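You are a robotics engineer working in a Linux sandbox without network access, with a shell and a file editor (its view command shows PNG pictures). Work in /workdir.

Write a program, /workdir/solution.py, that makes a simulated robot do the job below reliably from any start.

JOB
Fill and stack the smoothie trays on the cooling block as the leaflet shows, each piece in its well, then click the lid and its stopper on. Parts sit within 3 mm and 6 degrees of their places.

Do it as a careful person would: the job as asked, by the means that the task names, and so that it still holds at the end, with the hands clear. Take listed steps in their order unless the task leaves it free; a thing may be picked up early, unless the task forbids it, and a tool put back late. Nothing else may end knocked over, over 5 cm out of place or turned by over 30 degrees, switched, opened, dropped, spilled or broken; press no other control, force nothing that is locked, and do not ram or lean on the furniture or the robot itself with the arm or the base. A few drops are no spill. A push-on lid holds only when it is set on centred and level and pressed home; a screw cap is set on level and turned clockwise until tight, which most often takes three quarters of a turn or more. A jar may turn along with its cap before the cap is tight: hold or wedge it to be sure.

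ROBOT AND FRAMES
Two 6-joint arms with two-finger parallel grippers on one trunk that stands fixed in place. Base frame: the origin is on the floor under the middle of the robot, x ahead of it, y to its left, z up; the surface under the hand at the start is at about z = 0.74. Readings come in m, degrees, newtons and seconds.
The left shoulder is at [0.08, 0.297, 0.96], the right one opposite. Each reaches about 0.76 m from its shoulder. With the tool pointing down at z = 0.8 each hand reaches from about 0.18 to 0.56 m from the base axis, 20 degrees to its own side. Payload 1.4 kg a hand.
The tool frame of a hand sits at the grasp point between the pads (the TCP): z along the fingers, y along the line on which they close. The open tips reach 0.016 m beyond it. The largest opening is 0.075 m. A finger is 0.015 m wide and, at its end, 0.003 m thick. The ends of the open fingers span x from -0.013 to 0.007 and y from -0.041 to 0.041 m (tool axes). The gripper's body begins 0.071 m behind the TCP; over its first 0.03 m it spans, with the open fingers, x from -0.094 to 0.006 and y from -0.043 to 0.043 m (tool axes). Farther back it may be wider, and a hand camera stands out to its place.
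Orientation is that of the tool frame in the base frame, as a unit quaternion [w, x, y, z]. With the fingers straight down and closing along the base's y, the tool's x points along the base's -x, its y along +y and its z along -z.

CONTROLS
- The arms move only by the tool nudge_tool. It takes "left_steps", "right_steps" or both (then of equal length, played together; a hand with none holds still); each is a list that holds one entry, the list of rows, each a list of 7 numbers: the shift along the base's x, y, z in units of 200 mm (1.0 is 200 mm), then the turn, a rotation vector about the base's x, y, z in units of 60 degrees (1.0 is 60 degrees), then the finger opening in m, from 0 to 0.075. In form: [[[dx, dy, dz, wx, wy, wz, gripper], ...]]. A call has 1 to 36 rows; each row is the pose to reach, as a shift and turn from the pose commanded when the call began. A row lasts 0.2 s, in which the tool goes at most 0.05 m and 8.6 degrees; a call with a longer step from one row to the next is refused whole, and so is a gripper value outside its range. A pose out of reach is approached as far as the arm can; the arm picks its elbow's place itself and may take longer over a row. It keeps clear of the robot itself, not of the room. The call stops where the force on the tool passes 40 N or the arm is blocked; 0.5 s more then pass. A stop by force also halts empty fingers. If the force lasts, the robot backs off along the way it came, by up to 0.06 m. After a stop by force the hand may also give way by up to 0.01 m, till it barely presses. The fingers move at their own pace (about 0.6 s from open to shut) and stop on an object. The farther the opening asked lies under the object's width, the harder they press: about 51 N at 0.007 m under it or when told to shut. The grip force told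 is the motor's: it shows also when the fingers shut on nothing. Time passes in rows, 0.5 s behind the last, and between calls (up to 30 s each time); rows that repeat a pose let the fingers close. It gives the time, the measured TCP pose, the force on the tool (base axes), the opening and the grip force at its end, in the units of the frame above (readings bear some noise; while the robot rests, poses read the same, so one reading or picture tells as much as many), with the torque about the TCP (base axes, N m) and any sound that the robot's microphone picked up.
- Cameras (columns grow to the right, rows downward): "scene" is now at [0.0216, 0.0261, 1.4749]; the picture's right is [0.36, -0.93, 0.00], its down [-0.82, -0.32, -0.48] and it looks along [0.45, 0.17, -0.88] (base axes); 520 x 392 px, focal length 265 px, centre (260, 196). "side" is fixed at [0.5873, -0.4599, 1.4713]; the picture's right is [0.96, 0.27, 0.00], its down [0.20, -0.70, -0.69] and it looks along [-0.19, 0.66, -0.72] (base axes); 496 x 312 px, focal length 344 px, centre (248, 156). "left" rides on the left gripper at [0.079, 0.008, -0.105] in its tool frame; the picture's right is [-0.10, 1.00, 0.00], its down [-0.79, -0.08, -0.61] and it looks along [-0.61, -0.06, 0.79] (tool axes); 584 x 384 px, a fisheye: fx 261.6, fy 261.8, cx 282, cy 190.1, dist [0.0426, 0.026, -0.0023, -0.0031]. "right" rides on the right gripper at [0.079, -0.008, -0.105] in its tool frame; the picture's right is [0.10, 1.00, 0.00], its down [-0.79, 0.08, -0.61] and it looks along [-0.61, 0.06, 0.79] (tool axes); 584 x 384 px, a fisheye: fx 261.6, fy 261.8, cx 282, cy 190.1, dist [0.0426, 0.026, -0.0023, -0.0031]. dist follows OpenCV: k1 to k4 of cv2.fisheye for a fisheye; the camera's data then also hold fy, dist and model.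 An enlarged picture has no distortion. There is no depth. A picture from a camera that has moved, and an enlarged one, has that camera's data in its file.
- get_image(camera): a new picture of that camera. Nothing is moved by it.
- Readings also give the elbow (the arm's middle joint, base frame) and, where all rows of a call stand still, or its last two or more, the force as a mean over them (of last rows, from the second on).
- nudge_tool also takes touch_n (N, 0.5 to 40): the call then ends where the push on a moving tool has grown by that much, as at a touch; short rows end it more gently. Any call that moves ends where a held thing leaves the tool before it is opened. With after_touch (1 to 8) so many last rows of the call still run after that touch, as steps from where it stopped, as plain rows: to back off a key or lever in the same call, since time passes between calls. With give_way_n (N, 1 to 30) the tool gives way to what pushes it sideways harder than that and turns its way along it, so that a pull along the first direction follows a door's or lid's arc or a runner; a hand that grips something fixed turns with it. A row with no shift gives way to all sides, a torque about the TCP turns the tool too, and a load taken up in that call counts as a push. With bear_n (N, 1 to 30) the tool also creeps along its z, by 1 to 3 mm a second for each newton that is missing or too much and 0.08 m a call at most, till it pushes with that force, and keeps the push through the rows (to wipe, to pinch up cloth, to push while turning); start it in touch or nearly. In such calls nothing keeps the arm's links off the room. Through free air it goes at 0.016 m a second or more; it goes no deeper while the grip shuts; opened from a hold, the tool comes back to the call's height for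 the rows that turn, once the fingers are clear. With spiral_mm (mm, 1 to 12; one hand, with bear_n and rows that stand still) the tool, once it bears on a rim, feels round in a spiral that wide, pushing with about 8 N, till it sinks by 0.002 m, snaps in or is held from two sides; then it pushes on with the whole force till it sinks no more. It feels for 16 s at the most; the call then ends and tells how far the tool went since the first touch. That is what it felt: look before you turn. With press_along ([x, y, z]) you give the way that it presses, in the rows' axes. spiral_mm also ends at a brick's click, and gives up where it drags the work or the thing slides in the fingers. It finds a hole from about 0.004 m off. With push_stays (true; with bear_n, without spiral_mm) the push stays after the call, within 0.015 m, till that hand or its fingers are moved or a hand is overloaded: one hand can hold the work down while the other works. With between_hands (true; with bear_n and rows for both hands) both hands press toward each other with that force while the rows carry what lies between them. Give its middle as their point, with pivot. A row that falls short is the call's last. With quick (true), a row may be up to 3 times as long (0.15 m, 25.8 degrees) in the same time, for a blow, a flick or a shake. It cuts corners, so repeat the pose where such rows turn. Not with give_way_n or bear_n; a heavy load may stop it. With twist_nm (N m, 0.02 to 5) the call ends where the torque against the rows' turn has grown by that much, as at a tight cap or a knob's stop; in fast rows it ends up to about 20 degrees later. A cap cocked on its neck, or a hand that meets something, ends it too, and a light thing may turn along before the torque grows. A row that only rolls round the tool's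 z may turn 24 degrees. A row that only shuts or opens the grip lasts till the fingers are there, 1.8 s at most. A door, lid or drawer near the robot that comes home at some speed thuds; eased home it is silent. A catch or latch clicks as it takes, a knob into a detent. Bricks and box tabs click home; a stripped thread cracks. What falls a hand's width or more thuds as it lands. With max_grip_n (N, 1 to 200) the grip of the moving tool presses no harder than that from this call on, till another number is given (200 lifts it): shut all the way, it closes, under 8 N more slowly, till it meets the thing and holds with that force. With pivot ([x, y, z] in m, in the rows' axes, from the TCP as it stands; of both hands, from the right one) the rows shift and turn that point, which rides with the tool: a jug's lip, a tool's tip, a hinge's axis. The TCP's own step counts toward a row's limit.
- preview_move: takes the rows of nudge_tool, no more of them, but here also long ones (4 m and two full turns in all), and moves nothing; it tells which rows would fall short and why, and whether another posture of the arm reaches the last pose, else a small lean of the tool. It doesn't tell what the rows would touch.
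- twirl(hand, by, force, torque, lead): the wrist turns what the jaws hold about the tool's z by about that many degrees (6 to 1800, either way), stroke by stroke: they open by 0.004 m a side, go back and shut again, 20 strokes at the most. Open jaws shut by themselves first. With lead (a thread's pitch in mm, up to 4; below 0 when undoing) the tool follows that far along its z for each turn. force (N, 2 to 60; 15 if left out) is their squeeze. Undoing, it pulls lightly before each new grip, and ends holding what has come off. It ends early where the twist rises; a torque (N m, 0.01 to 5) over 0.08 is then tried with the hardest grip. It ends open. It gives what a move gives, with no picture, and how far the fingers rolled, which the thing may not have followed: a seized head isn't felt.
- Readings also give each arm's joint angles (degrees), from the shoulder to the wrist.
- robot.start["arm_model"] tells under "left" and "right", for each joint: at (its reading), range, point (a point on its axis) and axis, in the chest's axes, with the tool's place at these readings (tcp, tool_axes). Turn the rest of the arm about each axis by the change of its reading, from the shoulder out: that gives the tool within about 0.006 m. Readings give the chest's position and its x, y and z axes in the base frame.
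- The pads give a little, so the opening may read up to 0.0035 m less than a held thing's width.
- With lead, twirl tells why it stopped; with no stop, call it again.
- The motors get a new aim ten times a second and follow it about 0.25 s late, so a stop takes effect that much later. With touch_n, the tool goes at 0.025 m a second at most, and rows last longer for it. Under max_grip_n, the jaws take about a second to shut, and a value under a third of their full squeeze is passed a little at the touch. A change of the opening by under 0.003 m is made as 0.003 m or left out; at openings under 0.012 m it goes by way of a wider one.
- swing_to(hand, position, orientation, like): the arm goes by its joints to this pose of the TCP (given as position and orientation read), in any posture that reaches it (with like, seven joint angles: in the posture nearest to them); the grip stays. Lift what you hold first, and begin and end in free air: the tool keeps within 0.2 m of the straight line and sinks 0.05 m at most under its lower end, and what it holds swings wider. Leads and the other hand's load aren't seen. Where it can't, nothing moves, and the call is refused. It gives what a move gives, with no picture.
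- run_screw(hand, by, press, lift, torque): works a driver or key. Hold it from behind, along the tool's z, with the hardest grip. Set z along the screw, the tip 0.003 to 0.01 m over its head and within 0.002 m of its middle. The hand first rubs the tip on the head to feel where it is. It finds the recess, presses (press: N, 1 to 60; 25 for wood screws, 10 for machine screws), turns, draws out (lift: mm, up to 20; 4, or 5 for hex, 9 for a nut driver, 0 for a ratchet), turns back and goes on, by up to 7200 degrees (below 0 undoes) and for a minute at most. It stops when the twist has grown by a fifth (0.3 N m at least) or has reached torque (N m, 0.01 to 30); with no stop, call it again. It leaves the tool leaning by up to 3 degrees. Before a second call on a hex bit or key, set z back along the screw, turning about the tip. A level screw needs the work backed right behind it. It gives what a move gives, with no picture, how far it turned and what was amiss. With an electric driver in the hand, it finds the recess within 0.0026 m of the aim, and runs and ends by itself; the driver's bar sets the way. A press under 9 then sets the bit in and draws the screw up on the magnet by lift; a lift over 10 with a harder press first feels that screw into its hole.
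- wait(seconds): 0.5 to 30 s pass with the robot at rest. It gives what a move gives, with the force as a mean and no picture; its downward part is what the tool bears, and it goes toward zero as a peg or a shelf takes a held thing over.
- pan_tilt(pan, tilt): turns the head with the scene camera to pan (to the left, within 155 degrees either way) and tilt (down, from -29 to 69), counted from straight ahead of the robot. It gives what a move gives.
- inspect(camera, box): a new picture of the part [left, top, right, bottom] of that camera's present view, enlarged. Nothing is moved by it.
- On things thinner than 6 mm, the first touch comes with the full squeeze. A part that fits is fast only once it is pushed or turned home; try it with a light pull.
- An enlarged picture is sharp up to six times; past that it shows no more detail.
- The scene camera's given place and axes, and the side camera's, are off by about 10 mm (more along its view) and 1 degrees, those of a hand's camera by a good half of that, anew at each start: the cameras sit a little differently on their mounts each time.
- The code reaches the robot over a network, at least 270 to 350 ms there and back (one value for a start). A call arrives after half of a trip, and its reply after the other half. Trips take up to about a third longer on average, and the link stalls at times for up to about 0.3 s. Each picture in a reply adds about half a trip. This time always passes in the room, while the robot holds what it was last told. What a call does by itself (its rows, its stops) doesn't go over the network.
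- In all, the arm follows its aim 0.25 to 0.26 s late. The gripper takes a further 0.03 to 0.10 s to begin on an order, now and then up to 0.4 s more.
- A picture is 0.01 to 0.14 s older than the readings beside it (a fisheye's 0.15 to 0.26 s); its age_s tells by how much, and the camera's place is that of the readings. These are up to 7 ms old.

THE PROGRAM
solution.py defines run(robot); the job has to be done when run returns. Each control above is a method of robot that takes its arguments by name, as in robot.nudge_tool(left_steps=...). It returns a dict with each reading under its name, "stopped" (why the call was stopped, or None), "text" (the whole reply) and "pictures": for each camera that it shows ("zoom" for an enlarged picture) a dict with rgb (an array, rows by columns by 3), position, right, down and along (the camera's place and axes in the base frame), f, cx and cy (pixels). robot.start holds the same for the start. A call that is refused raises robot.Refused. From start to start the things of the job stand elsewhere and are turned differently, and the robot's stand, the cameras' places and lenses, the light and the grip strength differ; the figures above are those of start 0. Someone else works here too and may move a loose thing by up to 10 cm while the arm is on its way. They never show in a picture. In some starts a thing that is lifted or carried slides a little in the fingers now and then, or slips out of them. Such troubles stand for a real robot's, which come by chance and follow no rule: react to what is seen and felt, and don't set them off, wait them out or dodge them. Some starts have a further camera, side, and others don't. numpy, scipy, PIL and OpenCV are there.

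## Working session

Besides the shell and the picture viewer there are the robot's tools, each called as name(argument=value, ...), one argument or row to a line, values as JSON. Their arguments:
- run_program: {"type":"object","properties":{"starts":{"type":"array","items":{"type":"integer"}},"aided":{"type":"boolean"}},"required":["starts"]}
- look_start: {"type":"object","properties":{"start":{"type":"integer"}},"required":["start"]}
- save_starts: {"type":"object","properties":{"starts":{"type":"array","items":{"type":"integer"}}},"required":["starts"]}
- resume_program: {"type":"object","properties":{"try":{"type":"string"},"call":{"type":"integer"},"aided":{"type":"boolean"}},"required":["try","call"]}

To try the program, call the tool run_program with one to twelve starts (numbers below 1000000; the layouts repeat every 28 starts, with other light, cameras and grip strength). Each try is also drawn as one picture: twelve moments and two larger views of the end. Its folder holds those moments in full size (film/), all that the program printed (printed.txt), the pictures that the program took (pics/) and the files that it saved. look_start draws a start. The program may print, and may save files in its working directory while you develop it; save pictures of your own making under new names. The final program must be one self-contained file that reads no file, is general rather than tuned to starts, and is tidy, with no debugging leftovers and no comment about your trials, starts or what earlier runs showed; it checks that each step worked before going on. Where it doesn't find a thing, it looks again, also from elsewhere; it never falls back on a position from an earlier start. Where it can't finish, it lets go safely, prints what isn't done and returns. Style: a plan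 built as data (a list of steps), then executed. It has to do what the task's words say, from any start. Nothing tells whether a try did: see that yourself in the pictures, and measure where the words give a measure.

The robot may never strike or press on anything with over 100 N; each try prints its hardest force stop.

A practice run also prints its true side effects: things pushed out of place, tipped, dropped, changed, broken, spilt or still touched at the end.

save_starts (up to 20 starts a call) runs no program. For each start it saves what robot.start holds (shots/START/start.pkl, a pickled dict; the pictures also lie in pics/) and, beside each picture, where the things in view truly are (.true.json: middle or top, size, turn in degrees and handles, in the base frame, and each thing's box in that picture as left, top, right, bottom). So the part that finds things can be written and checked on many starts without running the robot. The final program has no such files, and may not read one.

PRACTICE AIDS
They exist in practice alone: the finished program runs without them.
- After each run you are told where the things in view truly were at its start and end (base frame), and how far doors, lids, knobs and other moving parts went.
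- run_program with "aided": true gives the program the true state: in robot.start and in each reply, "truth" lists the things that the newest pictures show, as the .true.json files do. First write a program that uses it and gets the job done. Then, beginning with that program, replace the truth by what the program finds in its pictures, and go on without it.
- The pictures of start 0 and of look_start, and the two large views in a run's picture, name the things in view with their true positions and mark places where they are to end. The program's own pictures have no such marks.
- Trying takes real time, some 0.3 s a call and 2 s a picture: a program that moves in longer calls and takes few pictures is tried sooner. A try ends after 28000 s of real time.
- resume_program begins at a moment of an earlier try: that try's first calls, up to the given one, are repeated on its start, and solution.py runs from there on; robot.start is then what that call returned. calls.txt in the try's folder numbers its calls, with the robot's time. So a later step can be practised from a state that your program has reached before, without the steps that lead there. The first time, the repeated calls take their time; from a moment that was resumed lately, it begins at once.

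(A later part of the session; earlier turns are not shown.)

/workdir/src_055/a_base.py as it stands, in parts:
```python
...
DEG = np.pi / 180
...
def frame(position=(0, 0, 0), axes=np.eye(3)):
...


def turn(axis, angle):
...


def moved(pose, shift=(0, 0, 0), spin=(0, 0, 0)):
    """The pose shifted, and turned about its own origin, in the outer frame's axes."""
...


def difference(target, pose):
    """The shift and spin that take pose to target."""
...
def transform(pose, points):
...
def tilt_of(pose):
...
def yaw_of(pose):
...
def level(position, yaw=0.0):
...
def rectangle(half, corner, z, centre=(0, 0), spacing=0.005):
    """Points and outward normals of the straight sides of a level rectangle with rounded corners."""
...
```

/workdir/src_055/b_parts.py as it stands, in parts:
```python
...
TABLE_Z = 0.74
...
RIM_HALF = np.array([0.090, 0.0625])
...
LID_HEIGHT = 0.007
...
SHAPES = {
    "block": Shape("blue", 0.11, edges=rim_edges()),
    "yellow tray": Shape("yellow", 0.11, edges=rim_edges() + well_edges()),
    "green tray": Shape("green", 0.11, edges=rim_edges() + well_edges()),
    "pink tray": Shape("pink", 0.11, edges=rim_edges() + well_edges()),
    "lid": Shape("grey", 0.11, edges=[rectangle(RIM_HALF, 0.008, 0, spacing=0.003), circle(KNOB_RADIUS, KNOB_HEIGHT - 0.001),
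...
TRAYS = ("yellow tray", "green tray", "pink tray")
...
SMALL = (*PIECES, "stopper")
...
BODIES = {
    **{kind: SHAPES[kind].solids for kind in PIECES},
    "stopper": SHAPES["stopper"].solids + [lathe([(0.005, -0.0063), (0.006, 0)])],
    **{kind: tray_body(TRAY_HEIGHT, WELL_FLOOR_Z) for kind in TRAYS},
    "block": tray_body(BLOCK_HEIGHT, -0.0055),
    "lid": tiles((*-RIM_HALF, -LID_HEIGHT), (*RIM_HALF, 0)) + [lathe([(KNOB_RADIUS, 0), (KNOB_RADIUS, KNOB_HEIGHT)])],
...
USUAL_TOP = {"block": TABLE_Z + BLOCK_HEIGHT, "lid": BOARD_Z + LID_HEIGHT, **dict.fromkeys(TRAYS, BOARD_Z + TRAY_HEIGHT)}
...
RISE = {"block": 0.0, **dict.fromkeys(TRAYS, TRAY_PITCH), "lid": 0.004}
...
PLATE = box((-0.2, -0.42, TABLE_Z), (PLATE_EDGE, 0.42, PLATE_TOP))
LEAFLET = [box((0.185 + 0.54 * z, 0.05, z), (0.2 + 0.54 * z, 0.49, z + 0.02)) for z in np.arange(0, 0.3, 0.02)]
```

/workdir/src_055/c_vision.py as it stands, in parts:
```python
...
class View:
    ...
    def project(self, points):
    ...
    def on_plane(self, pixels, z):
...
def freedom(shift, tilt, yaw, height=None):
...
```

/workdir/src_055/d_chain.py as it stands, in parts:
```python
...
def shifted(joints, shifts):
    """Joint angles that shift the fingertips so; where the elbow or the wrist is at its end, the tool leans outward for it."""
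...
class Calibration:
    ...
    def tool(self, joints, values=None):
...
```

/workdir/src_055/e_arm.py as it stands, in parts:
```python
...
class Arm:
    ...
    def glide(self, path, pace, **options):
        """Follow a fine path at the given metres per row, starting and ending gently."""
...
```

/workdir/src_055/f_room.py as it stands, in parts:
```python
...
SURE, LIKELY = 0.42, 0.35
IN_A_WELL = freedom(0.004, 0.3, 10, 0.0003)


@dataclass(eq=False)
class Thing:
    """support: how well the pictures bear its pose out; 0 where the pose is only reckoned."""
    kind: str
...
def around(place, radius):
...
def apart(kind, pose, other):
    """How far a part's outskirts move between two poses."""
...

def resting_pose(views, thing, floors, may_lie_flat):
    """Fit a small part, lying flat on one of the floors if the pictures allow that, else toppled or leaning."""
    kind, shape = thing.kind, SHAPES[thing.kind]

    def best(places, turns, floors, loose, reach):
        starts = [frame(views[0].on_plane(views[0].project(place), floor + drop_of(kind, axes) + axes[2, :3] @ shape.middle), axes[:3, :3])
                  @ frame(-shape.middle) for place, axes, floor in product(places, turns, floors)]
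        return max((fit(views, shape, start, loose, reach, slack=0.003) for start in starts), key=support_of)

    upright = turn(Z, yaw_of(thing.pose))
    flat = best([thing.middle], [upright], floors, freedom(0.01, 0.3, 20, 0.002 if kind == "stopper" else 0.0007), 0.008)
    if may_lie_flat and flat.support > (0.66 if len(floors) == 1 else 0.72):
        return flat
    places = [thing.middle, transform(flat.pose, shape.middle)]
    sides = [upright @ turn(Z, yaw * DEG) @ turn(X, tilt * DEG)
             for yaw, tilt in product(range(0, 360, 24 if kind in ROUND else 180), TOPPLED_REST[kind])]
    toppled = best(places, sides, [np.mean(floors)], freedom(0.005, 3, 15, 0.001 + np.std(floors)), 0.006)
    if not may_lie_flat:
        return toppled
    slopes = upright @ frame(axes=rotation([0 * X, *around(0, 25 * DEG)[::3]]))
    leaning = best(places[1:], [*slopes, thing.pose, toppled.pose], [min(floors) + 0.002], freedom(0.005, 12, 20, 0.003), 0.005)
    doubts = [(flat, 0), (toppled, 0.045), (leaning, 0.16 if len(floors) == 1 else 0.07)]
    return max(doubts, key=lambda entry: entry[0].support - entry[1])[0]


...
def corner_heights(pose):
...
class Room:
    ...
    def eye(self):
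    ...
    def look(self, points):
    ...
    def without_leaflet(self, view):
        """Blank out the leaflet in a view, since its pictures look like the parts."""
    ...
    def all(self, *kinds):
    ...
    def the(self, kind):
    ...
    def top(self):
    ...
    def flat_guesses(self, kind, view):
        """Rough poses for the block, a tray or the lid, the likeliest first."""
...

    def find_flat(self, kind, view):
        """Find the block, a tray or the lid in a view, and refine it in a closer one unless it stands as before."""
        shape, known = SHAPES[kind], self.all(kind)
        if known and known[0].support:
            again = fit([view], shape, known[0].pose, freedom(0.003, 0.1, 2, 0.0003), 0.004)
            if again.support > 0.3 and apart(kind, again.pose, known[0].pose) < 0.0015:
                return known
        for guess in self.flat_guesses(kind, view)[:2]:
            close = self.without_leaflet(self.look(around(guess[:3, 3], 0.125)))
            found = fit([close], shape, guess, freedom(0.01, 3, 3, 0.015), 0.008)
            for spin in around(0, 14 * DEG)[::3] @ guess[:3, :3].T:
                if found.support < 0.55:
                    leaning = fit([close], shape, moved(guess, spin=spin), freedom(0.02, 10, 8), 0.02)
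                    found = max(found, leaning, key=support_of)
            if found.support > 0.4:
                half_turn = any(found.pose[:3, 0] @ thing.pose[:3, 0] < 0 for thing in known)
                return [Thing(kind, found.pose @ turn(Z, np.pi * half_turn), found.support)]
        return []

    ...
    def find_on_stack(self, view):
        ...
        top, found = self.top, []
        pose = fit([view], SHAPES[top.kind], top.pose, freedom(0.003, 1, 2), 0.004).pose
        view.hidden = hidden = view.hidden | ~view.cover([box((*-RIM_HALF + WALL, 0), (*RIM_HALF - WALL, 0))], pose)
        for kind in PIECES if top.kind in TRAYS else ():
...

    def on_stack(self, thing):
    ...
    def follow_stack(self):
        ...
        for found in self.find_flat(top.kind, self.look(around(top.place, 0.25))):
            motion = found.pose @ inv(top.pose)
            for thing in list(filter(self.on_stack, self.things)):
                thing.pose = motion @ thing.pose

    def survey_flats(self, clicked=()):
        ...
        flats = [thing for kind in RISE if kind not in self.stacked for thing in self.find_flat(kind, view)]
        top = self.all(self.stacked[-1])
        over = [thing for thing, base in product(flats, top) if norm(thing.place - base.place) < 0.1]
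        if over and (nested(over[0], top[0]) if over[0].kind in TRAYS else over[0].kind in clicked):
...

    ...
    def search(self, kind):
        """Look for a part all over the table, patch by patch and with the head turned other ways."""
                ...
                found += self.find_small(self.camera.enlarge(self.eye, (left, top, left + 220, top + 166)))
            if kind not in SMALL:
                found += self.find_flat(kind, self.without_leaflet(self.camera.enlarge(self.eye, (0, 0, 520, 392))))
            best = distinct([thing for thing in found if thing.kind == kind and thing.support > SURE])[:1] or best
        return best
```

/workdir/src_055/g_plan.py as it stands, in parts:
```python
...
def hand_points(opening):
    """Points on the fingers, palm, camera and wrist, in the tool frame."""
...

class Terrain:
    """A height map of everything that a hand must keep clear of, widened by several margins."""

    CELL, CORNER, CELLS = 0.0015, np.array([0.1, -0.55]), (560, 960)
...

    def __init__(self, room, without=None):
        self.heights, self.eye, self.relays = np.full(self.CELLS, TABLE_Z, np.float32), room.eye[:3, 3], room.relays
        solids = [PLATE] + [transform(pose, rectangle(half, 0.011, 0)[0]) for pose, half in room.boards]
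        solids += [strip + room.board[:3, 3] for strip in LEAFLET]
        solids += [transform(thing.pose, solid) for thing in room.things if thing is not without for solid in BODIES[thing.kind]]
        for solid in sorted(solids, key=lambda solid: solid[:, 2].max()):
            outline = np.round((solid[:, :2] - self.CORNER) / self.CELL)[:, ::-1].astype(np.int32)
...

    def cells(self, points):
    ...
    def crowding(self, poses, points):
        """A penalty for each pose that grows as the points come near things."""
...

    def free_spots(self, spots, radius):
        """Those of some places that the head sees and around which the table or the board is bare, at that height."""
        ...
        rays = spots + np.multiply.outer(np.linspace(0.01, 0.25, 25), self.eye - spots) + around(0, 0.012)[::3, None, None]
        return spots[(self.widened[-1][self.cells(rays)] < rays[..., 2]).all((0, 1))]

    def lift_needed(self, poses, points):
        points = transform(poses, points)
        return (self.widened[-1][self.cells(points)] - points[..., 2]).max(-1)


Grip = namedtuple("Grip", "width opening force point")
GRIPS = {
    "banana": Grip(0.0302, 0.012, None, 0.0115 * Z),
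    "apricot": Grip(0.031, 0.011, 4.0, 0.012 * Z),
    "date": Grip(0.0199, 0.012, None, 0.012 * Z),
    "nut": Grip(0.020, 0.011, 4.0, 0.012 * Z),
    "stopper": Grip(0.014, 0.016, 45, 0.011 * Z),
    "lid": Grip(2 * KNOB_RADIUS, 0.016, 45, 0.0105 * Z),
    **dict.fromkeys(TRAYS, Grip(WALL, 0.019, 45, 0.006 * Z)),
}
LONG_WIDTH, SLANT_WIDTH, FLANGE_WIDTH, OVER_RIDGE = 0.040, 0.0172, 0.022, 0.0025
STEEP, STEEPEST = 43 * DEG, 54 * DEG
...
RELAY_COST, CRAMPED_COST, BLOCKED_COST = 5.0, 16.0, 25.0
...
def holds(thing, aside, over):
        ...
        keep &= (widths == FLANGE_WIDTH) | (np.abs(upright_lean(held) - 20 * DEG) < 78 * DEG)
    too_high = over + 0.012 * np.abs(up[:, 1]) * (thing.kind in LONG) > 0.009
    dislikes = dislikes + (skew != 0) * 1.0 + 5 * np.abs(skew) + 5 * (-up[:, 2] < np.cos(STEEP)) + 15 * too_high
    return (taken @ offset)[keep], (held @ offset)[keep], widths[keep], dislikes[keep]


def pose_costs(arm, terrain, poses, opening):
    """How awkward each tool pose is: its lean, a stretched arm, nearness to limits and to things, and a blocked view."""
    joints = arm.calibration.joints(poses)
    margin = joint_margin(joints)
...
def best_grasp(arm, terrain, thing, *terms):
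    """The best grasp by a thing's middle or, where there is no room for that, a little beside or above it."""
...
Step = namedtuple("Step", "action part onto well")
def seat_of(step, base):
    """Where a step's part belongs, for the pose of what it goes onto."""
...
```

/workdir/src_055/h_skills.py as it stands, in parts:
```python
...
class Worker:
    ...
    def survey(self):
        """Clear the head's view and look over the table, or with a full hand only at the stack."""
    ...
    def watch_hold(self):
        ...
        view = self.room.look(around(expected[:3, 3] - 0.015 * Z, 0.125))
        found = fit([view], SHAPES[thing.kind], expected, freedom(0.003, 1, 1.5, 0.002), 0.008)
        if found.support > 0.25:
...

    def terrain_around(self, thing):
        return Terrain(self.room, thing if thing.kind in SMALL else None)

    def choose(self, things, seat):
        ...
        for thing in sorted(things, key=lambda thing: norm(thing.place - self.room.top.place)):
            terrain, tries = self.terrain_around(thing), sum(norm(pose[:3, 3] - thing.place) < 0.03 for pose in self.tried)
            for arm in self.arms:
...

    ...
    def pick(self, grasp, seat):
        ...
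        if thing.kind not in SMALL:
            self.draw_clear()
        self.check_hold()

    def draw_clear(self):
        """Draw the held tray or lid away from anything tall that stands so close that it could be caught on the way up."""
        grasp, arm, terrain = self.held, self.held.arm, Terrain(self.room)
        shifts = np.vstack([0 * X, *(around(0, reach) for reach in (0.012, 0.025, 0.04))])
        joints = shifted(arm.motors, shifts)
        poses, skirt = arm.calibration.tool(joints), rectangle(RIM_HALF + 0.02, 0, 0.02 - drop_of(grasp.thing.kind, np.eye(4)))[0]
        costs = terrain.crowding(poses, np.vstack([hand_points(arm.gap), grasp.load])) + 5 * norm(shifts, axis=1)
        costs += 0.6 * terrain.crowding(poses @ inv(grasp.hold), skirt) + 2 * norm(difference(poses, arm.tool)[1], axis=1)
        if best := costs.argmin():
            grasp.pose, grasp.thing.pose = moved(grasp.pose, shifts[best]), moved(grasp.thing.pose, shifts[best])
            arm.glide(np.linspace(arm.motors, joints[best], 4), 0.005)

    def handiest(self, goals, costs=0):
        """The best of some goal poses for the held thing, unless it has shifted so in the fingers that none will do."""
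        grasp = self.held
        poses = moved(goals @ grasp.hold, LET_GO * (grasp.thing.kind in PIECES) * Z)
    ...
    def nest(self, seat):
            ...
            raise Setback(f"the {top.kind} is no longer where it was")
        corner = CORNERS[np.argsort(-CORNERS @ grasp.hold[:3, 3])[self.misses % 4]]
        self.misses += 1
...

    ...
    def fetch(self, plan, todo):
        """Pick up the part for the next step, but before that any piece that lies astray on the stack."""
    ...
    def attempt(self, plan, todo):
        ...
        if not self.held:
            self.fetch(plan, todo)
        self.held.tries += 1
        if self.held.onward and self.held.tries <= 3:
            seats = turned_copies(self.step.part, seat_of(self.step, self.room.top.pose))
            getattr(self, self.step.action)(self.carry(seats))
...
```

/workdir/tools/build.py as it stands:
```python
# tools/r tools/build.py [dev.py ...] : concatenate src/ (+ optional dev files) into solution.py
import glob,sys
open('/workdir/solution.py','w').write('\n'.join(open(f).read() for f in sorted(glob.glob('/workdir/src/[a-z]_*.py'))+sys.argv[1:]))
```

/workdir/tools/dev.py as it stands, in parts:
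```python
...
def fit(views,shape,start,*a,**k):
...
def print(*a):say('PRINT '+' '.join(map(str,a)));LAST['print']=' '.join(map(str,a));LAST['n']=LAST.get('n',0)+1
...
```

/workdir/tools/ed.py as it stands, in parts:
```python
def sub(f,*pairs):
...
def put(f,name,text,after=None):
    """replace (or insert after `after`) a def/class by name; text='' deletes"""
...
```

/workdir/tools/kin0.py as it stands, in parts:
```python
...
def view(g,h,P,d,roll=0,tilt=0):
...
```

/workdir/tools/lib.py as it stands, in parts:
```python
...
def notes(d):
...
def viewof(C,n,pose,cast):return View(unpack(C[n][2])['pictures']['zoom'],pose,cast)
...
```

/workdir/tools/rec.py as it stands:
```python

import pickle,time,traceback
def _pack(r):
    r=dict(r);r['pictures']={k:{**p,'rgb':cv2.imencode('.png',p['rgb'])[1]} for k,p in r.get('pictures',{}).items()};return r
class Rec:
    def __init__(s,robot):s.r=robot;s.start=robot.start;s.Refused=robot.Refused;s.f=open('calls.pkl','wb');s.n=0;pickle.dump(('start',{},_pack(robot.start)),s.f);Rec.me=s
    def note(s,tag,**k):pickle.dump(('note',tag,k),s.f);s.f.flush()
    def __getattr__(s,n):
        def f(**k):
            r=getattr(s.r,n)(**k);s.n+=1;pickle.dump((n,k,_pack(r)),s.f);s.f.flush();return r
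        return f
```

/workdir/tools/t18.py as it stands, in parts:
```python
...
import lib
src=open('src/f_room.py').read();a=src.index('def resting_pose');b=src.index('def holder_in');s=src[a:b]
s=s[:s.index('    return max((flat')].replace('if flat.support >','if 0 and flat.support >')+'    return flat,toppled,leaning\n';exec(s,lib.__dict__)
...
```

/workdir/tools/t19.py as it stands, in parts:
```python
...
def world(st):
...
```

```bash
cd /workdir && tools/r <<'E'
from ed import *
# 1 + 5: flat_pose
put('f_room.py','resting_pose','''
def flat_pose(view, kind, guesses):
    """Fit the block, a tray or the lid from some rough poses that lie near each other, leaning if need be."""
    shape, near = SHAPES[kind], freedom(0.01, 3, 3, 0.015)
    found = max((fit([view], shape, guess, near, 0.008) for guess in guesses), key=support_of)
    for spin in around(0, 14 * DEG)[::3] @ guesses[0][:3, :3].T:
        if found.support < 0.55:
            leaning = fit([view], shape, moved(guesses[0], spin=spin), freedom(0.02, 10, 8), 0.02)
            found = max(found, leaning, key=support_of)
    for _ in range(2):
        found = max(found, fit([view], shape, found.pose, near, 0.008), key=support_of)
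    for z in LID_TOPS if kind == "lid" else ():
        if np.abs(corner_heights(found.pose) - z).max() < 0.004:
            lying = level(view.on_plane(view.project(found.pose[:3, 3]), z), yaw_of(found.pose))
            return found._replace(pose=fit([view], shape, lying, freedom(0.002, 0.1, 1, KNOWN_HEIGHT), 0.003).pose)
    return found
''',after='resting_pose')
put('f_room.py','find_flat','''
    def find_flat(self, kind, view):
        """Find the block, a tray or the lid in a view, and refine it in a closer one unless it stands as before."""
        known = self.all(kind)
        if known and known[0].support:
            again = fit([view], SHAPES[kind], known[0].pose, freedom(0.003, 0.1, 2, 0.0003), 0.004)
            if again.support > 0.3 and apart(kind, again.pose, known[0].pose) < 0.0015:
                return known
        guesses = self.flat_guesses(kind, view)
        for guess in guesses[:2]:
            close = self.without_leaflet(self.look(around(guess[:3, 3], 0.125)))
            found = flat_pose(close, kind, [guess] + [other for other in guesses if 0 < norm((other - guess)[:3, 3]) < 0.02])
            if found.support > 0.4:
                half_turn = any(found.pose[:3, 0] @ thing.pose[:3, 0] < 0 for thing in known)
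                return [Thing(kind, found.pose @ turn(Z, np.pi * half_turn), found.support)]
        return []
''')
sub('f_room.py','IN_A_WELL = freedom(0.004, 0.3, 10, 0.0003)\n','''IN_A_WELL = freedom(0.004, 0.3, 10, 0.0003)

# The lid's single outline tells its distance poorly, so its height is taken from what it lies on or is held by.
LID_TOPS = (TABLE_Z + LID_HEIGHT, USUAL_TOP["lid"], USUAL_TOP["block"] + sum(RISE.values()))
KNOWN_HEIGHT = 0.00005
''',
'''        pose = fit([view], SHAPES[top.kind], top.pose, freedom(0.003, 1, 2), 0.004).pose
''','''        again = fit([view], SHAPES[top.kind], top.pose, freedom(0.003, 1, 2, KNOWN_HEIGHT if top.kind == "lid" else None), 0.004)
        pose = again.pose if again.support > 0.25 else top.pose
''',
'''            motion = found.pose @ inv(top.pose)
''','''            motion, top.support = found.pose @ inv(top.pose), found.support
''',
'''        top = self.all(self.stacked[-1])
        over''','''        top = [Thing(thing.kind, thing.pose) for thing in self.all(self.stacked[-1])]
        over''')
# 3: own relief
sub('g_plan.py','''class Terrain:
    """A height map of everything that a hand must keep clear of, widened by several margins."""
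''','''class HeightMap:
    """The heights of some solids on the table, widened by several margins."""
''','''    def __init__(self, room, without=None):
        self.heights, self.eye, self.relays = np.full(self.CELLS, TABLE_Z, np.float32), room.eye[:3, 3], room.relays
        solids = [PLATE] + [transform(pose, rectangle(half, 0.011, 0)[0]) for pose, half in room.boards]
        solids += [strip + room.board[:3, 3] for strip in LEAFLET]
        solids += [transform(thing.pose, solid) for thing in room.things if thing is not without for solid in BODIES[thing.kind]]
''','''    def __init__(self, solids):
        self.heights = np.full(self.CELLS, TABLE_Z, np.float32)
''','''    def free_spots(self''','''    def lift_needed(self, poses, points):
        points = transform(poses, points)
        return (self.widened[-1][self.cells(points)] - points[..., 2]).max(-1)


class Terrain(HeightMap):
    """Everything in the room that a hand must keep clear of."""

    def __init__(self, room, without=None):
        solids = [PLATE] + [transform(pose, rectangle(half, 0.011, 0)[0]) for pose, half in room.boards]
        solids += [strip + room.board[:3, 3] for strip in LEAFLET]
        solids += [transform(thing.pose, solid) for thing in room.things if thing is not without for solid in BODIES[thing.kind]]
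        super().__init__(solids)
        self.eye, self.relays = room.eye[:3, 3], room.relays

    def free_spots(self''','''.all((0, 1))]

    def lift_needed(self, poses, points):
        points = transform(poses, points)
        return (self.widened[-1][self.cells(points)] - points[..., 2]).max(-1)
''','''.all((0, 1))]
''','''    too_high = over''','''    if kind not in SMALL:
        aloft = frame((0.5, 0, 1))
        itself = HeightMap([transform(aloft, solid) for solid in BODIES[kind]])
        dislikes[keep] += itself.crowding(aloft @ (taken @ offset)[keep], hand_points(width + GRIPS[kind].opening))
        keep &= dislikes < BLOCKED_COST
    too_high = over''')
put('h_skills.py','terrain_around','')
sub('h_skills.py','self.terrain_around(thing)','Terrain(self.room, thing)','self.misses % 4','self.misses % 2',
'freedom(0.003, 1, 1.5, 0.002), 0.008)','freedom(0.003, 1, 1.5, KNOWN_HEIGHT if thing.kind == "lid" else 0.002), 0.008)',
'''            self.fetch(plan, todo)
        self.held.tries''','''            self.fetch(plan, todo)
            if not self.room.top.support:
                self.survey()
        self.held.tries''')
put('h_skills.py','draw_clear','''
    def draw_clear(self):
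        """Draw the held tray or lid away from the stack, if it is so close beside it that it could be caught on the way up."""
        grasp, arm = self.held, self.held.arm
        shifts = np.vstack([0 * X, *(around(0, reach) for reach in (0.012, 0.025, 0.04))])
        joints = shifted(arm.motors, shifts)
        poses = arm.calibration.tool(joints)
        load = transform(inv(self.room.top.pose) @ poses, grasp.load)
        gaps = np.where(load[..., 2] < 0, (np.abs(load[..., :2]) - RIM_HALF).max(-1), np.inf).min(-1)
        costs = Terrain(self.room).crowding(poses, np.vstack([hand_points(arm.gap), grasp.load])) + 5 * norm(shifts, axis=1)
        best = np.argmin(costs + 40 * (0.02 - gaps).clip(0) + 2 * norm(difference(poses, arm.tool)[1], axis=1))
        if gaps[0] < min(0.02, gaps[best]) and not self.room.on_stack(grasp.thing):
            grasp.pose, grasp.thing.pose = moved(grasp.pose, shifts[best]), moved(grasp.thing.pose, shifts[best])
            arm.glide(np.linspace(arm.motors, joints[best], 4), 0.005)
''')
E
tools/r tools/lint.py; grep -n "terrain_around" -r src tools/dev.py tools/x1[0-2].py
```

```text
undefined top self
unused {'SIDE'}
tools/x11.py:25:        L=[(min(best_grasp(a,w.terrain_around(t),t,None,[]).cost-10*(a.side=='left' or any(norm(p-t.place)<.03 for p,_ in w.room.relays)) for a in w.arms)+9*(len(w.room.floors(t.place))>1 and not any(norm(p-t.place)<.03 for p,_ in w.room.relays)),i,t) for i,t in enumerate(w.room.all(*LONG)) if t.support>SURE]
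```

```bash
cd /workdir && tools/r <<'E'
from ed import *
sub('g_plan.py','''    if kind not in SMALL:
        aloft = frame((0.5, 0, 1))
        itself = HeightMap([transform(aloft, solid) for solid in BODIES[kind]])
        dislikes[keep] += itself.crowding(aloft @ (taken @ offset)[keep], hand_points(width + GRIPS[kind].opening))
        keep &= dislikes < BLOCKED_COST
''','','''15 * too_high
''','''15 * too_high
    if kind not in SMALL:
        aloft = frame((0.5, 0, 1))
        itself = HeightMap([transform(aloft, solid) for solid in BODIES[kind]])
        dislikes[keep] += itself.crowding(aloft @ (taken @ offset)[keep], hand_points(width + GRIPS[kind].opening))
        keep &= dislikes < BLOCKED_COST
''')
E
tools/r <<'E'
from t19 import *
import re,glob
# replay the grasp choice on flats in the recorded states with the new planner
for run in ('054','055'):
  for d in sorted(glob.glob(f'runs/{run}*')):
    C,N=notes(d[5:]);out=[];last=None
    for i,(n,k) in enumerate(N):
        if k.get('msg','').startswith('===') and k['step'][0] in('stack','close') and not k['state']['held']:
            room,arms=world(k['state']);step=Step(*k['step'])
            if not room.all(step.part):continue
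            th=room.the(step.part)
            if last is not None and norm(last-th.pose)<.002:continue
            last=th.pose;t=time.process_time()
            g=min((best_grasp(a,Terrain(room,th),th,seat_of(step,room.top.pose),[]) for a in arms),key=lambda g:g.cost)
            old=next((re.search(r'cost (\S+)',kk['msg']).group(1) if kk['msg'].startswith('choose') else 'inf' for nn,kk in N[i:] if kk.get('msg','').startswith('choose') or 'within reach' in kk.get('msg','')),'?')
            if old in('inf','?') or abs(float(old)-g.cost)>.3:out.append(f"{n}:{step.part[:2]} t{tilt_of(th.pose)/DEG:.0f} {old}>{g.cost:.1f}{g.arm.side[0]}")
    print(d[9:],*out[:12])
E
```

```text
start438
start439 72:ye t0 6.6>6.0l 218:li t8 21.9>3.8l 270:li t9 25.7>3.9l 317:li t8 28.9>3.7l 368:li t9 32.3>3.7l 415:li t9 35.8>3.6l
start440
start441 138:gr t2 7.4>2.3l 177:gr t1 3.2>0.6l
start444
start446 150:gr t0 2.2>0.6l 189:gr t0 5.1>0.6l
start449
start455 197:pi t2 1.5>1.1l 240:pi t0 1.4>1.0l 280:pi t3 2.2>1.0l 318:pi t0 1.6>1.1l 362:pi t0 1.6>1.0l 450:li t0 12.5>7.0l
start439 72:ye t0 6.6>6.0l 99:ye t10 1.1>0.8l 260:li t16 inf>6.0l 277:li t16 inf>5.6l 283:li t16 inf>6.0l 307:li t16 inf>6.0l 312:li t16 inf>5.6l 318:li t16 inf>6.0l
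start461 218:li t0 11.7>8.4r 245:li t4 26.2>18.3r 278:li t5 34.4>18.9r 306:li t5 37.5>18.9r 337:li t5 40.2>18.9r 367:li t5 43.8>18.9r 396:li t5 46.9>19.0r 426:li t5 49.5>19.0r 455:li t5 53.6>18.9r 482:li t5 55.0>19.0r 512:li t5 53.0>18.9r 539:li t5 56.3>19.0r
start462 97:ye t2 1.8>1.3l 246:li t0 10.0>7.2r 270:li t0 16.5>12.3l
start463 230:li t0 9.3>7.3r
start464 197:li t7 13.2>2.1r 223:li t0 4.3>2.3r
start465 106:ye t17 4.2>2.2l 122:ye t17 4.3>2.2l 380:li t0 7.5>4.0l
start466 135:ye t0 0.8>0.4l 172:ye t2 1.2>0.4l 246:ye t2 1.6>0.4l 285:ye t2 1.9>0.4l 327:ye t2 2.0>0.4l 470:li t0 9.4>7.4r
start467 192:pi t2 1.2>0.6l 233:pi t2 1.0>0.6l 273:pi t2 1.1>0.7l 311:pi t0 1.1>0.6l 347:pi t2 1.4>0.7l 388:pi t2 1.6>0.7l 433:pi t0 1.4>0.6l 501:li t16 inf>1.0l
start468 230:li t0 5.2>3.0l
start469 173:gr t0 1.6>0.6l 216:gr t1 2.4>0.6l 258:gr t2 1.7>0.6l 299:gr t0 7.2>0.7l 358:gr t0 2.4>0.6l 401:gr t0 1.2>0.6l 443:gr t0 1.6>0.6l 489:gr t1 3.5>0.6l 532:gr t0 1.7>0.6l 574:gr t0 1.8>0.6l 616:gr t0 3.8>0.6l 657:gr t0 1.7>0.6l
```

```bash
cd /workdir && cat > tools/t46.py <<'E'
from t19 import *
import re,glob
E={}
for d in sys.argv[1:]:
    C,N=notes(d);S=[(n,k) for n,k in N if k.get('who')=='survey' and not k['state']['held']];out=[]
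    for (n0,k0),(n1,k1) in zip(S,S[1:]):
        room,arms=world(k0['state']);r1,_=world(k1['state']);cast=k1['state']['cast']
        I=[];i=n1
        while C[i][0]=='inspect' and C[i][1]['camera']=='scene':I.insert(0,i);i-=1
        if len(I)<5:continue
        over=room.without_leaflet(viewof(C,I[0],room.eye,cast));T=C[I[0]][2]['truth']
        for kind in ('lid',*TRAYS):
            if not r1.all(kind):continue
            old=r1.the(kind)
            if room.all(kind) and norm(room.the(kind).pose-old.pose)<.002:continue
            t=[t for t in T if (kind=='lid' and 'lid' in t['name']) or t['name'].startswith(kind.split()[0])]
            V=[viewof(C,i,room.eye,cast) for i in I[1:-3]]
            V=[v for v in V if norm(v.project(old.place)-np.array(v.rgb.shape[1::-1])/2)<25]
            if not V:continue
            G=room.flat_guesses(kind,over)
            if not G:continue
            f=flat_pose(room.without_leaflet(V[0]),kind,[G[0]]+[o for o in G if 0<norm((o-G[0])[:3,3])<.02])
            if t:
                top=np.array(t[0]['centre'])+f.pose[:3,2]*(.018 if kind!='lid' else 0)
                e0,e1=(old.place-top)*1e3,(f.pose[:3,3]-top)*1e3;E.setdefault(kind=='lid',[]).append((*e0,*e1))
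            else:e0,e1=old.place*1e3,f.pose[:3,3]*1e3
            if norm(e0-e1)>.8:out.append(f"{n1}:{kind[:2]} t{tilt_of(f.pose)/DEG:.0f} {old.support:.2f}{e0.round(1).tolist()}>{f.support:.2f}{e1.round(1).tolist()}".replace(', ',','))
    print(d[9:],*out[:8])
for k,v in E.items():print(k,len(v),np.median(v,0),np.std(v,0))
E
time tools/r tools/t46.py 055_start469 055_start467 055_start465 055_start464 055_start466 054_start455 054_start441 054_start446
```

```text
469 173:gr t0 0.61[-3.9,7.2,-3.2]>0.77[-5.9,6.8,-0.0] 216:gr t0 0.55[-1.6,10.1,-7.6]>0.77[-6.2,6.8,-0.1] 358:gr t0 0.63[-5.8,6.9,-1.6]>0.76[-6.9,6.2,0.1] 489:gr t0 0.55[-1.5,10.1,-7.9]>0.76[-6.7,6.5,0.6] 697:gr t0 0.62[-4.8,6.8,-2.6]>0.76[-6.4,6.4,-0.2] 783:gr t2 0.56[-1.9,10.4,-8.0]>0.79[-6.7,6.9,-0.3] 794:gr t2 0.56[-2.4,10.1,-7.2]>0.79[-7.0,6.7,0.2] 834:gr t0 0.57[-1.6,10.3,-7.7]>0.74[-6.8,6.8,0.5]
467
465 274:li t0 0.93[495.1,-62.9,754.6]>0.94[493.6,-62.6,757.0] 380:li t0 0.93[491.7,-63.4,754.6]>0.93[490.2,-63.1,757.0] 447:li t0 0.93[442.2,146.4,864.9]>0.93[440.9,146.1,867.0]
464 223:li t0 0.93[483.1,-159.6,755.8]>0.93[482.3,-159.3,757.0] 313:li t0 0.89[351.2,86.0,864.6]>0.89[350.0,85.8,867.0]
466 470:li t0 0.94[539.8,-94.5,754.9]>0.94[538.3,-94.1,757.0] 509:li t0 0.92[402.0,138.8,864.5]>0.92[400.6,138.4,867.0]
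455 113:ye t0 0.86[-3.5,11.7,0.2]>0.86[-3.0,12.1,-0.5] 450:li t0 0.93[589.8,21.3,755.5]>0.93[588.7,21.3,757.0] 493:li t0 0.93[529.2,251.3,864.9]>0.93[527.4,250.5,867.0] 568:li t0 0.83[527.7,250.7,865.0]>0.83[526.1,250.0,867.0]
441 138:gr t0 0.55[7.8,3.8,-12.5]>0.80[-0.3,-1.5,0.3] 177:gr t0 0.58[5.4,1.1,-8.1]>0.78[0.0,-2.4,0.4] 300:li t0 0.93[457.5,182.6,865.3]>0.93[456.4,182.2,867.0]
446
False 67 [ 0.09  2.24 -0.39  0.03  1.65 -0.17] [4.56 6.13 2.61 4.77 5.86 0.4 ]
real	0m42.847s
user	0m41.709s
sys	0m0.888s
```

```bash
cd /workdir && tools/r tools/lint.py && tools/r tools/build.py tools/rec.py tools/dev.py tools/x12.py && df -h /workdir | tail -1
```

```text
undefined top self
unused {'SIDE'}
/dev/vda        252G  4.5G   77G   6% /
```

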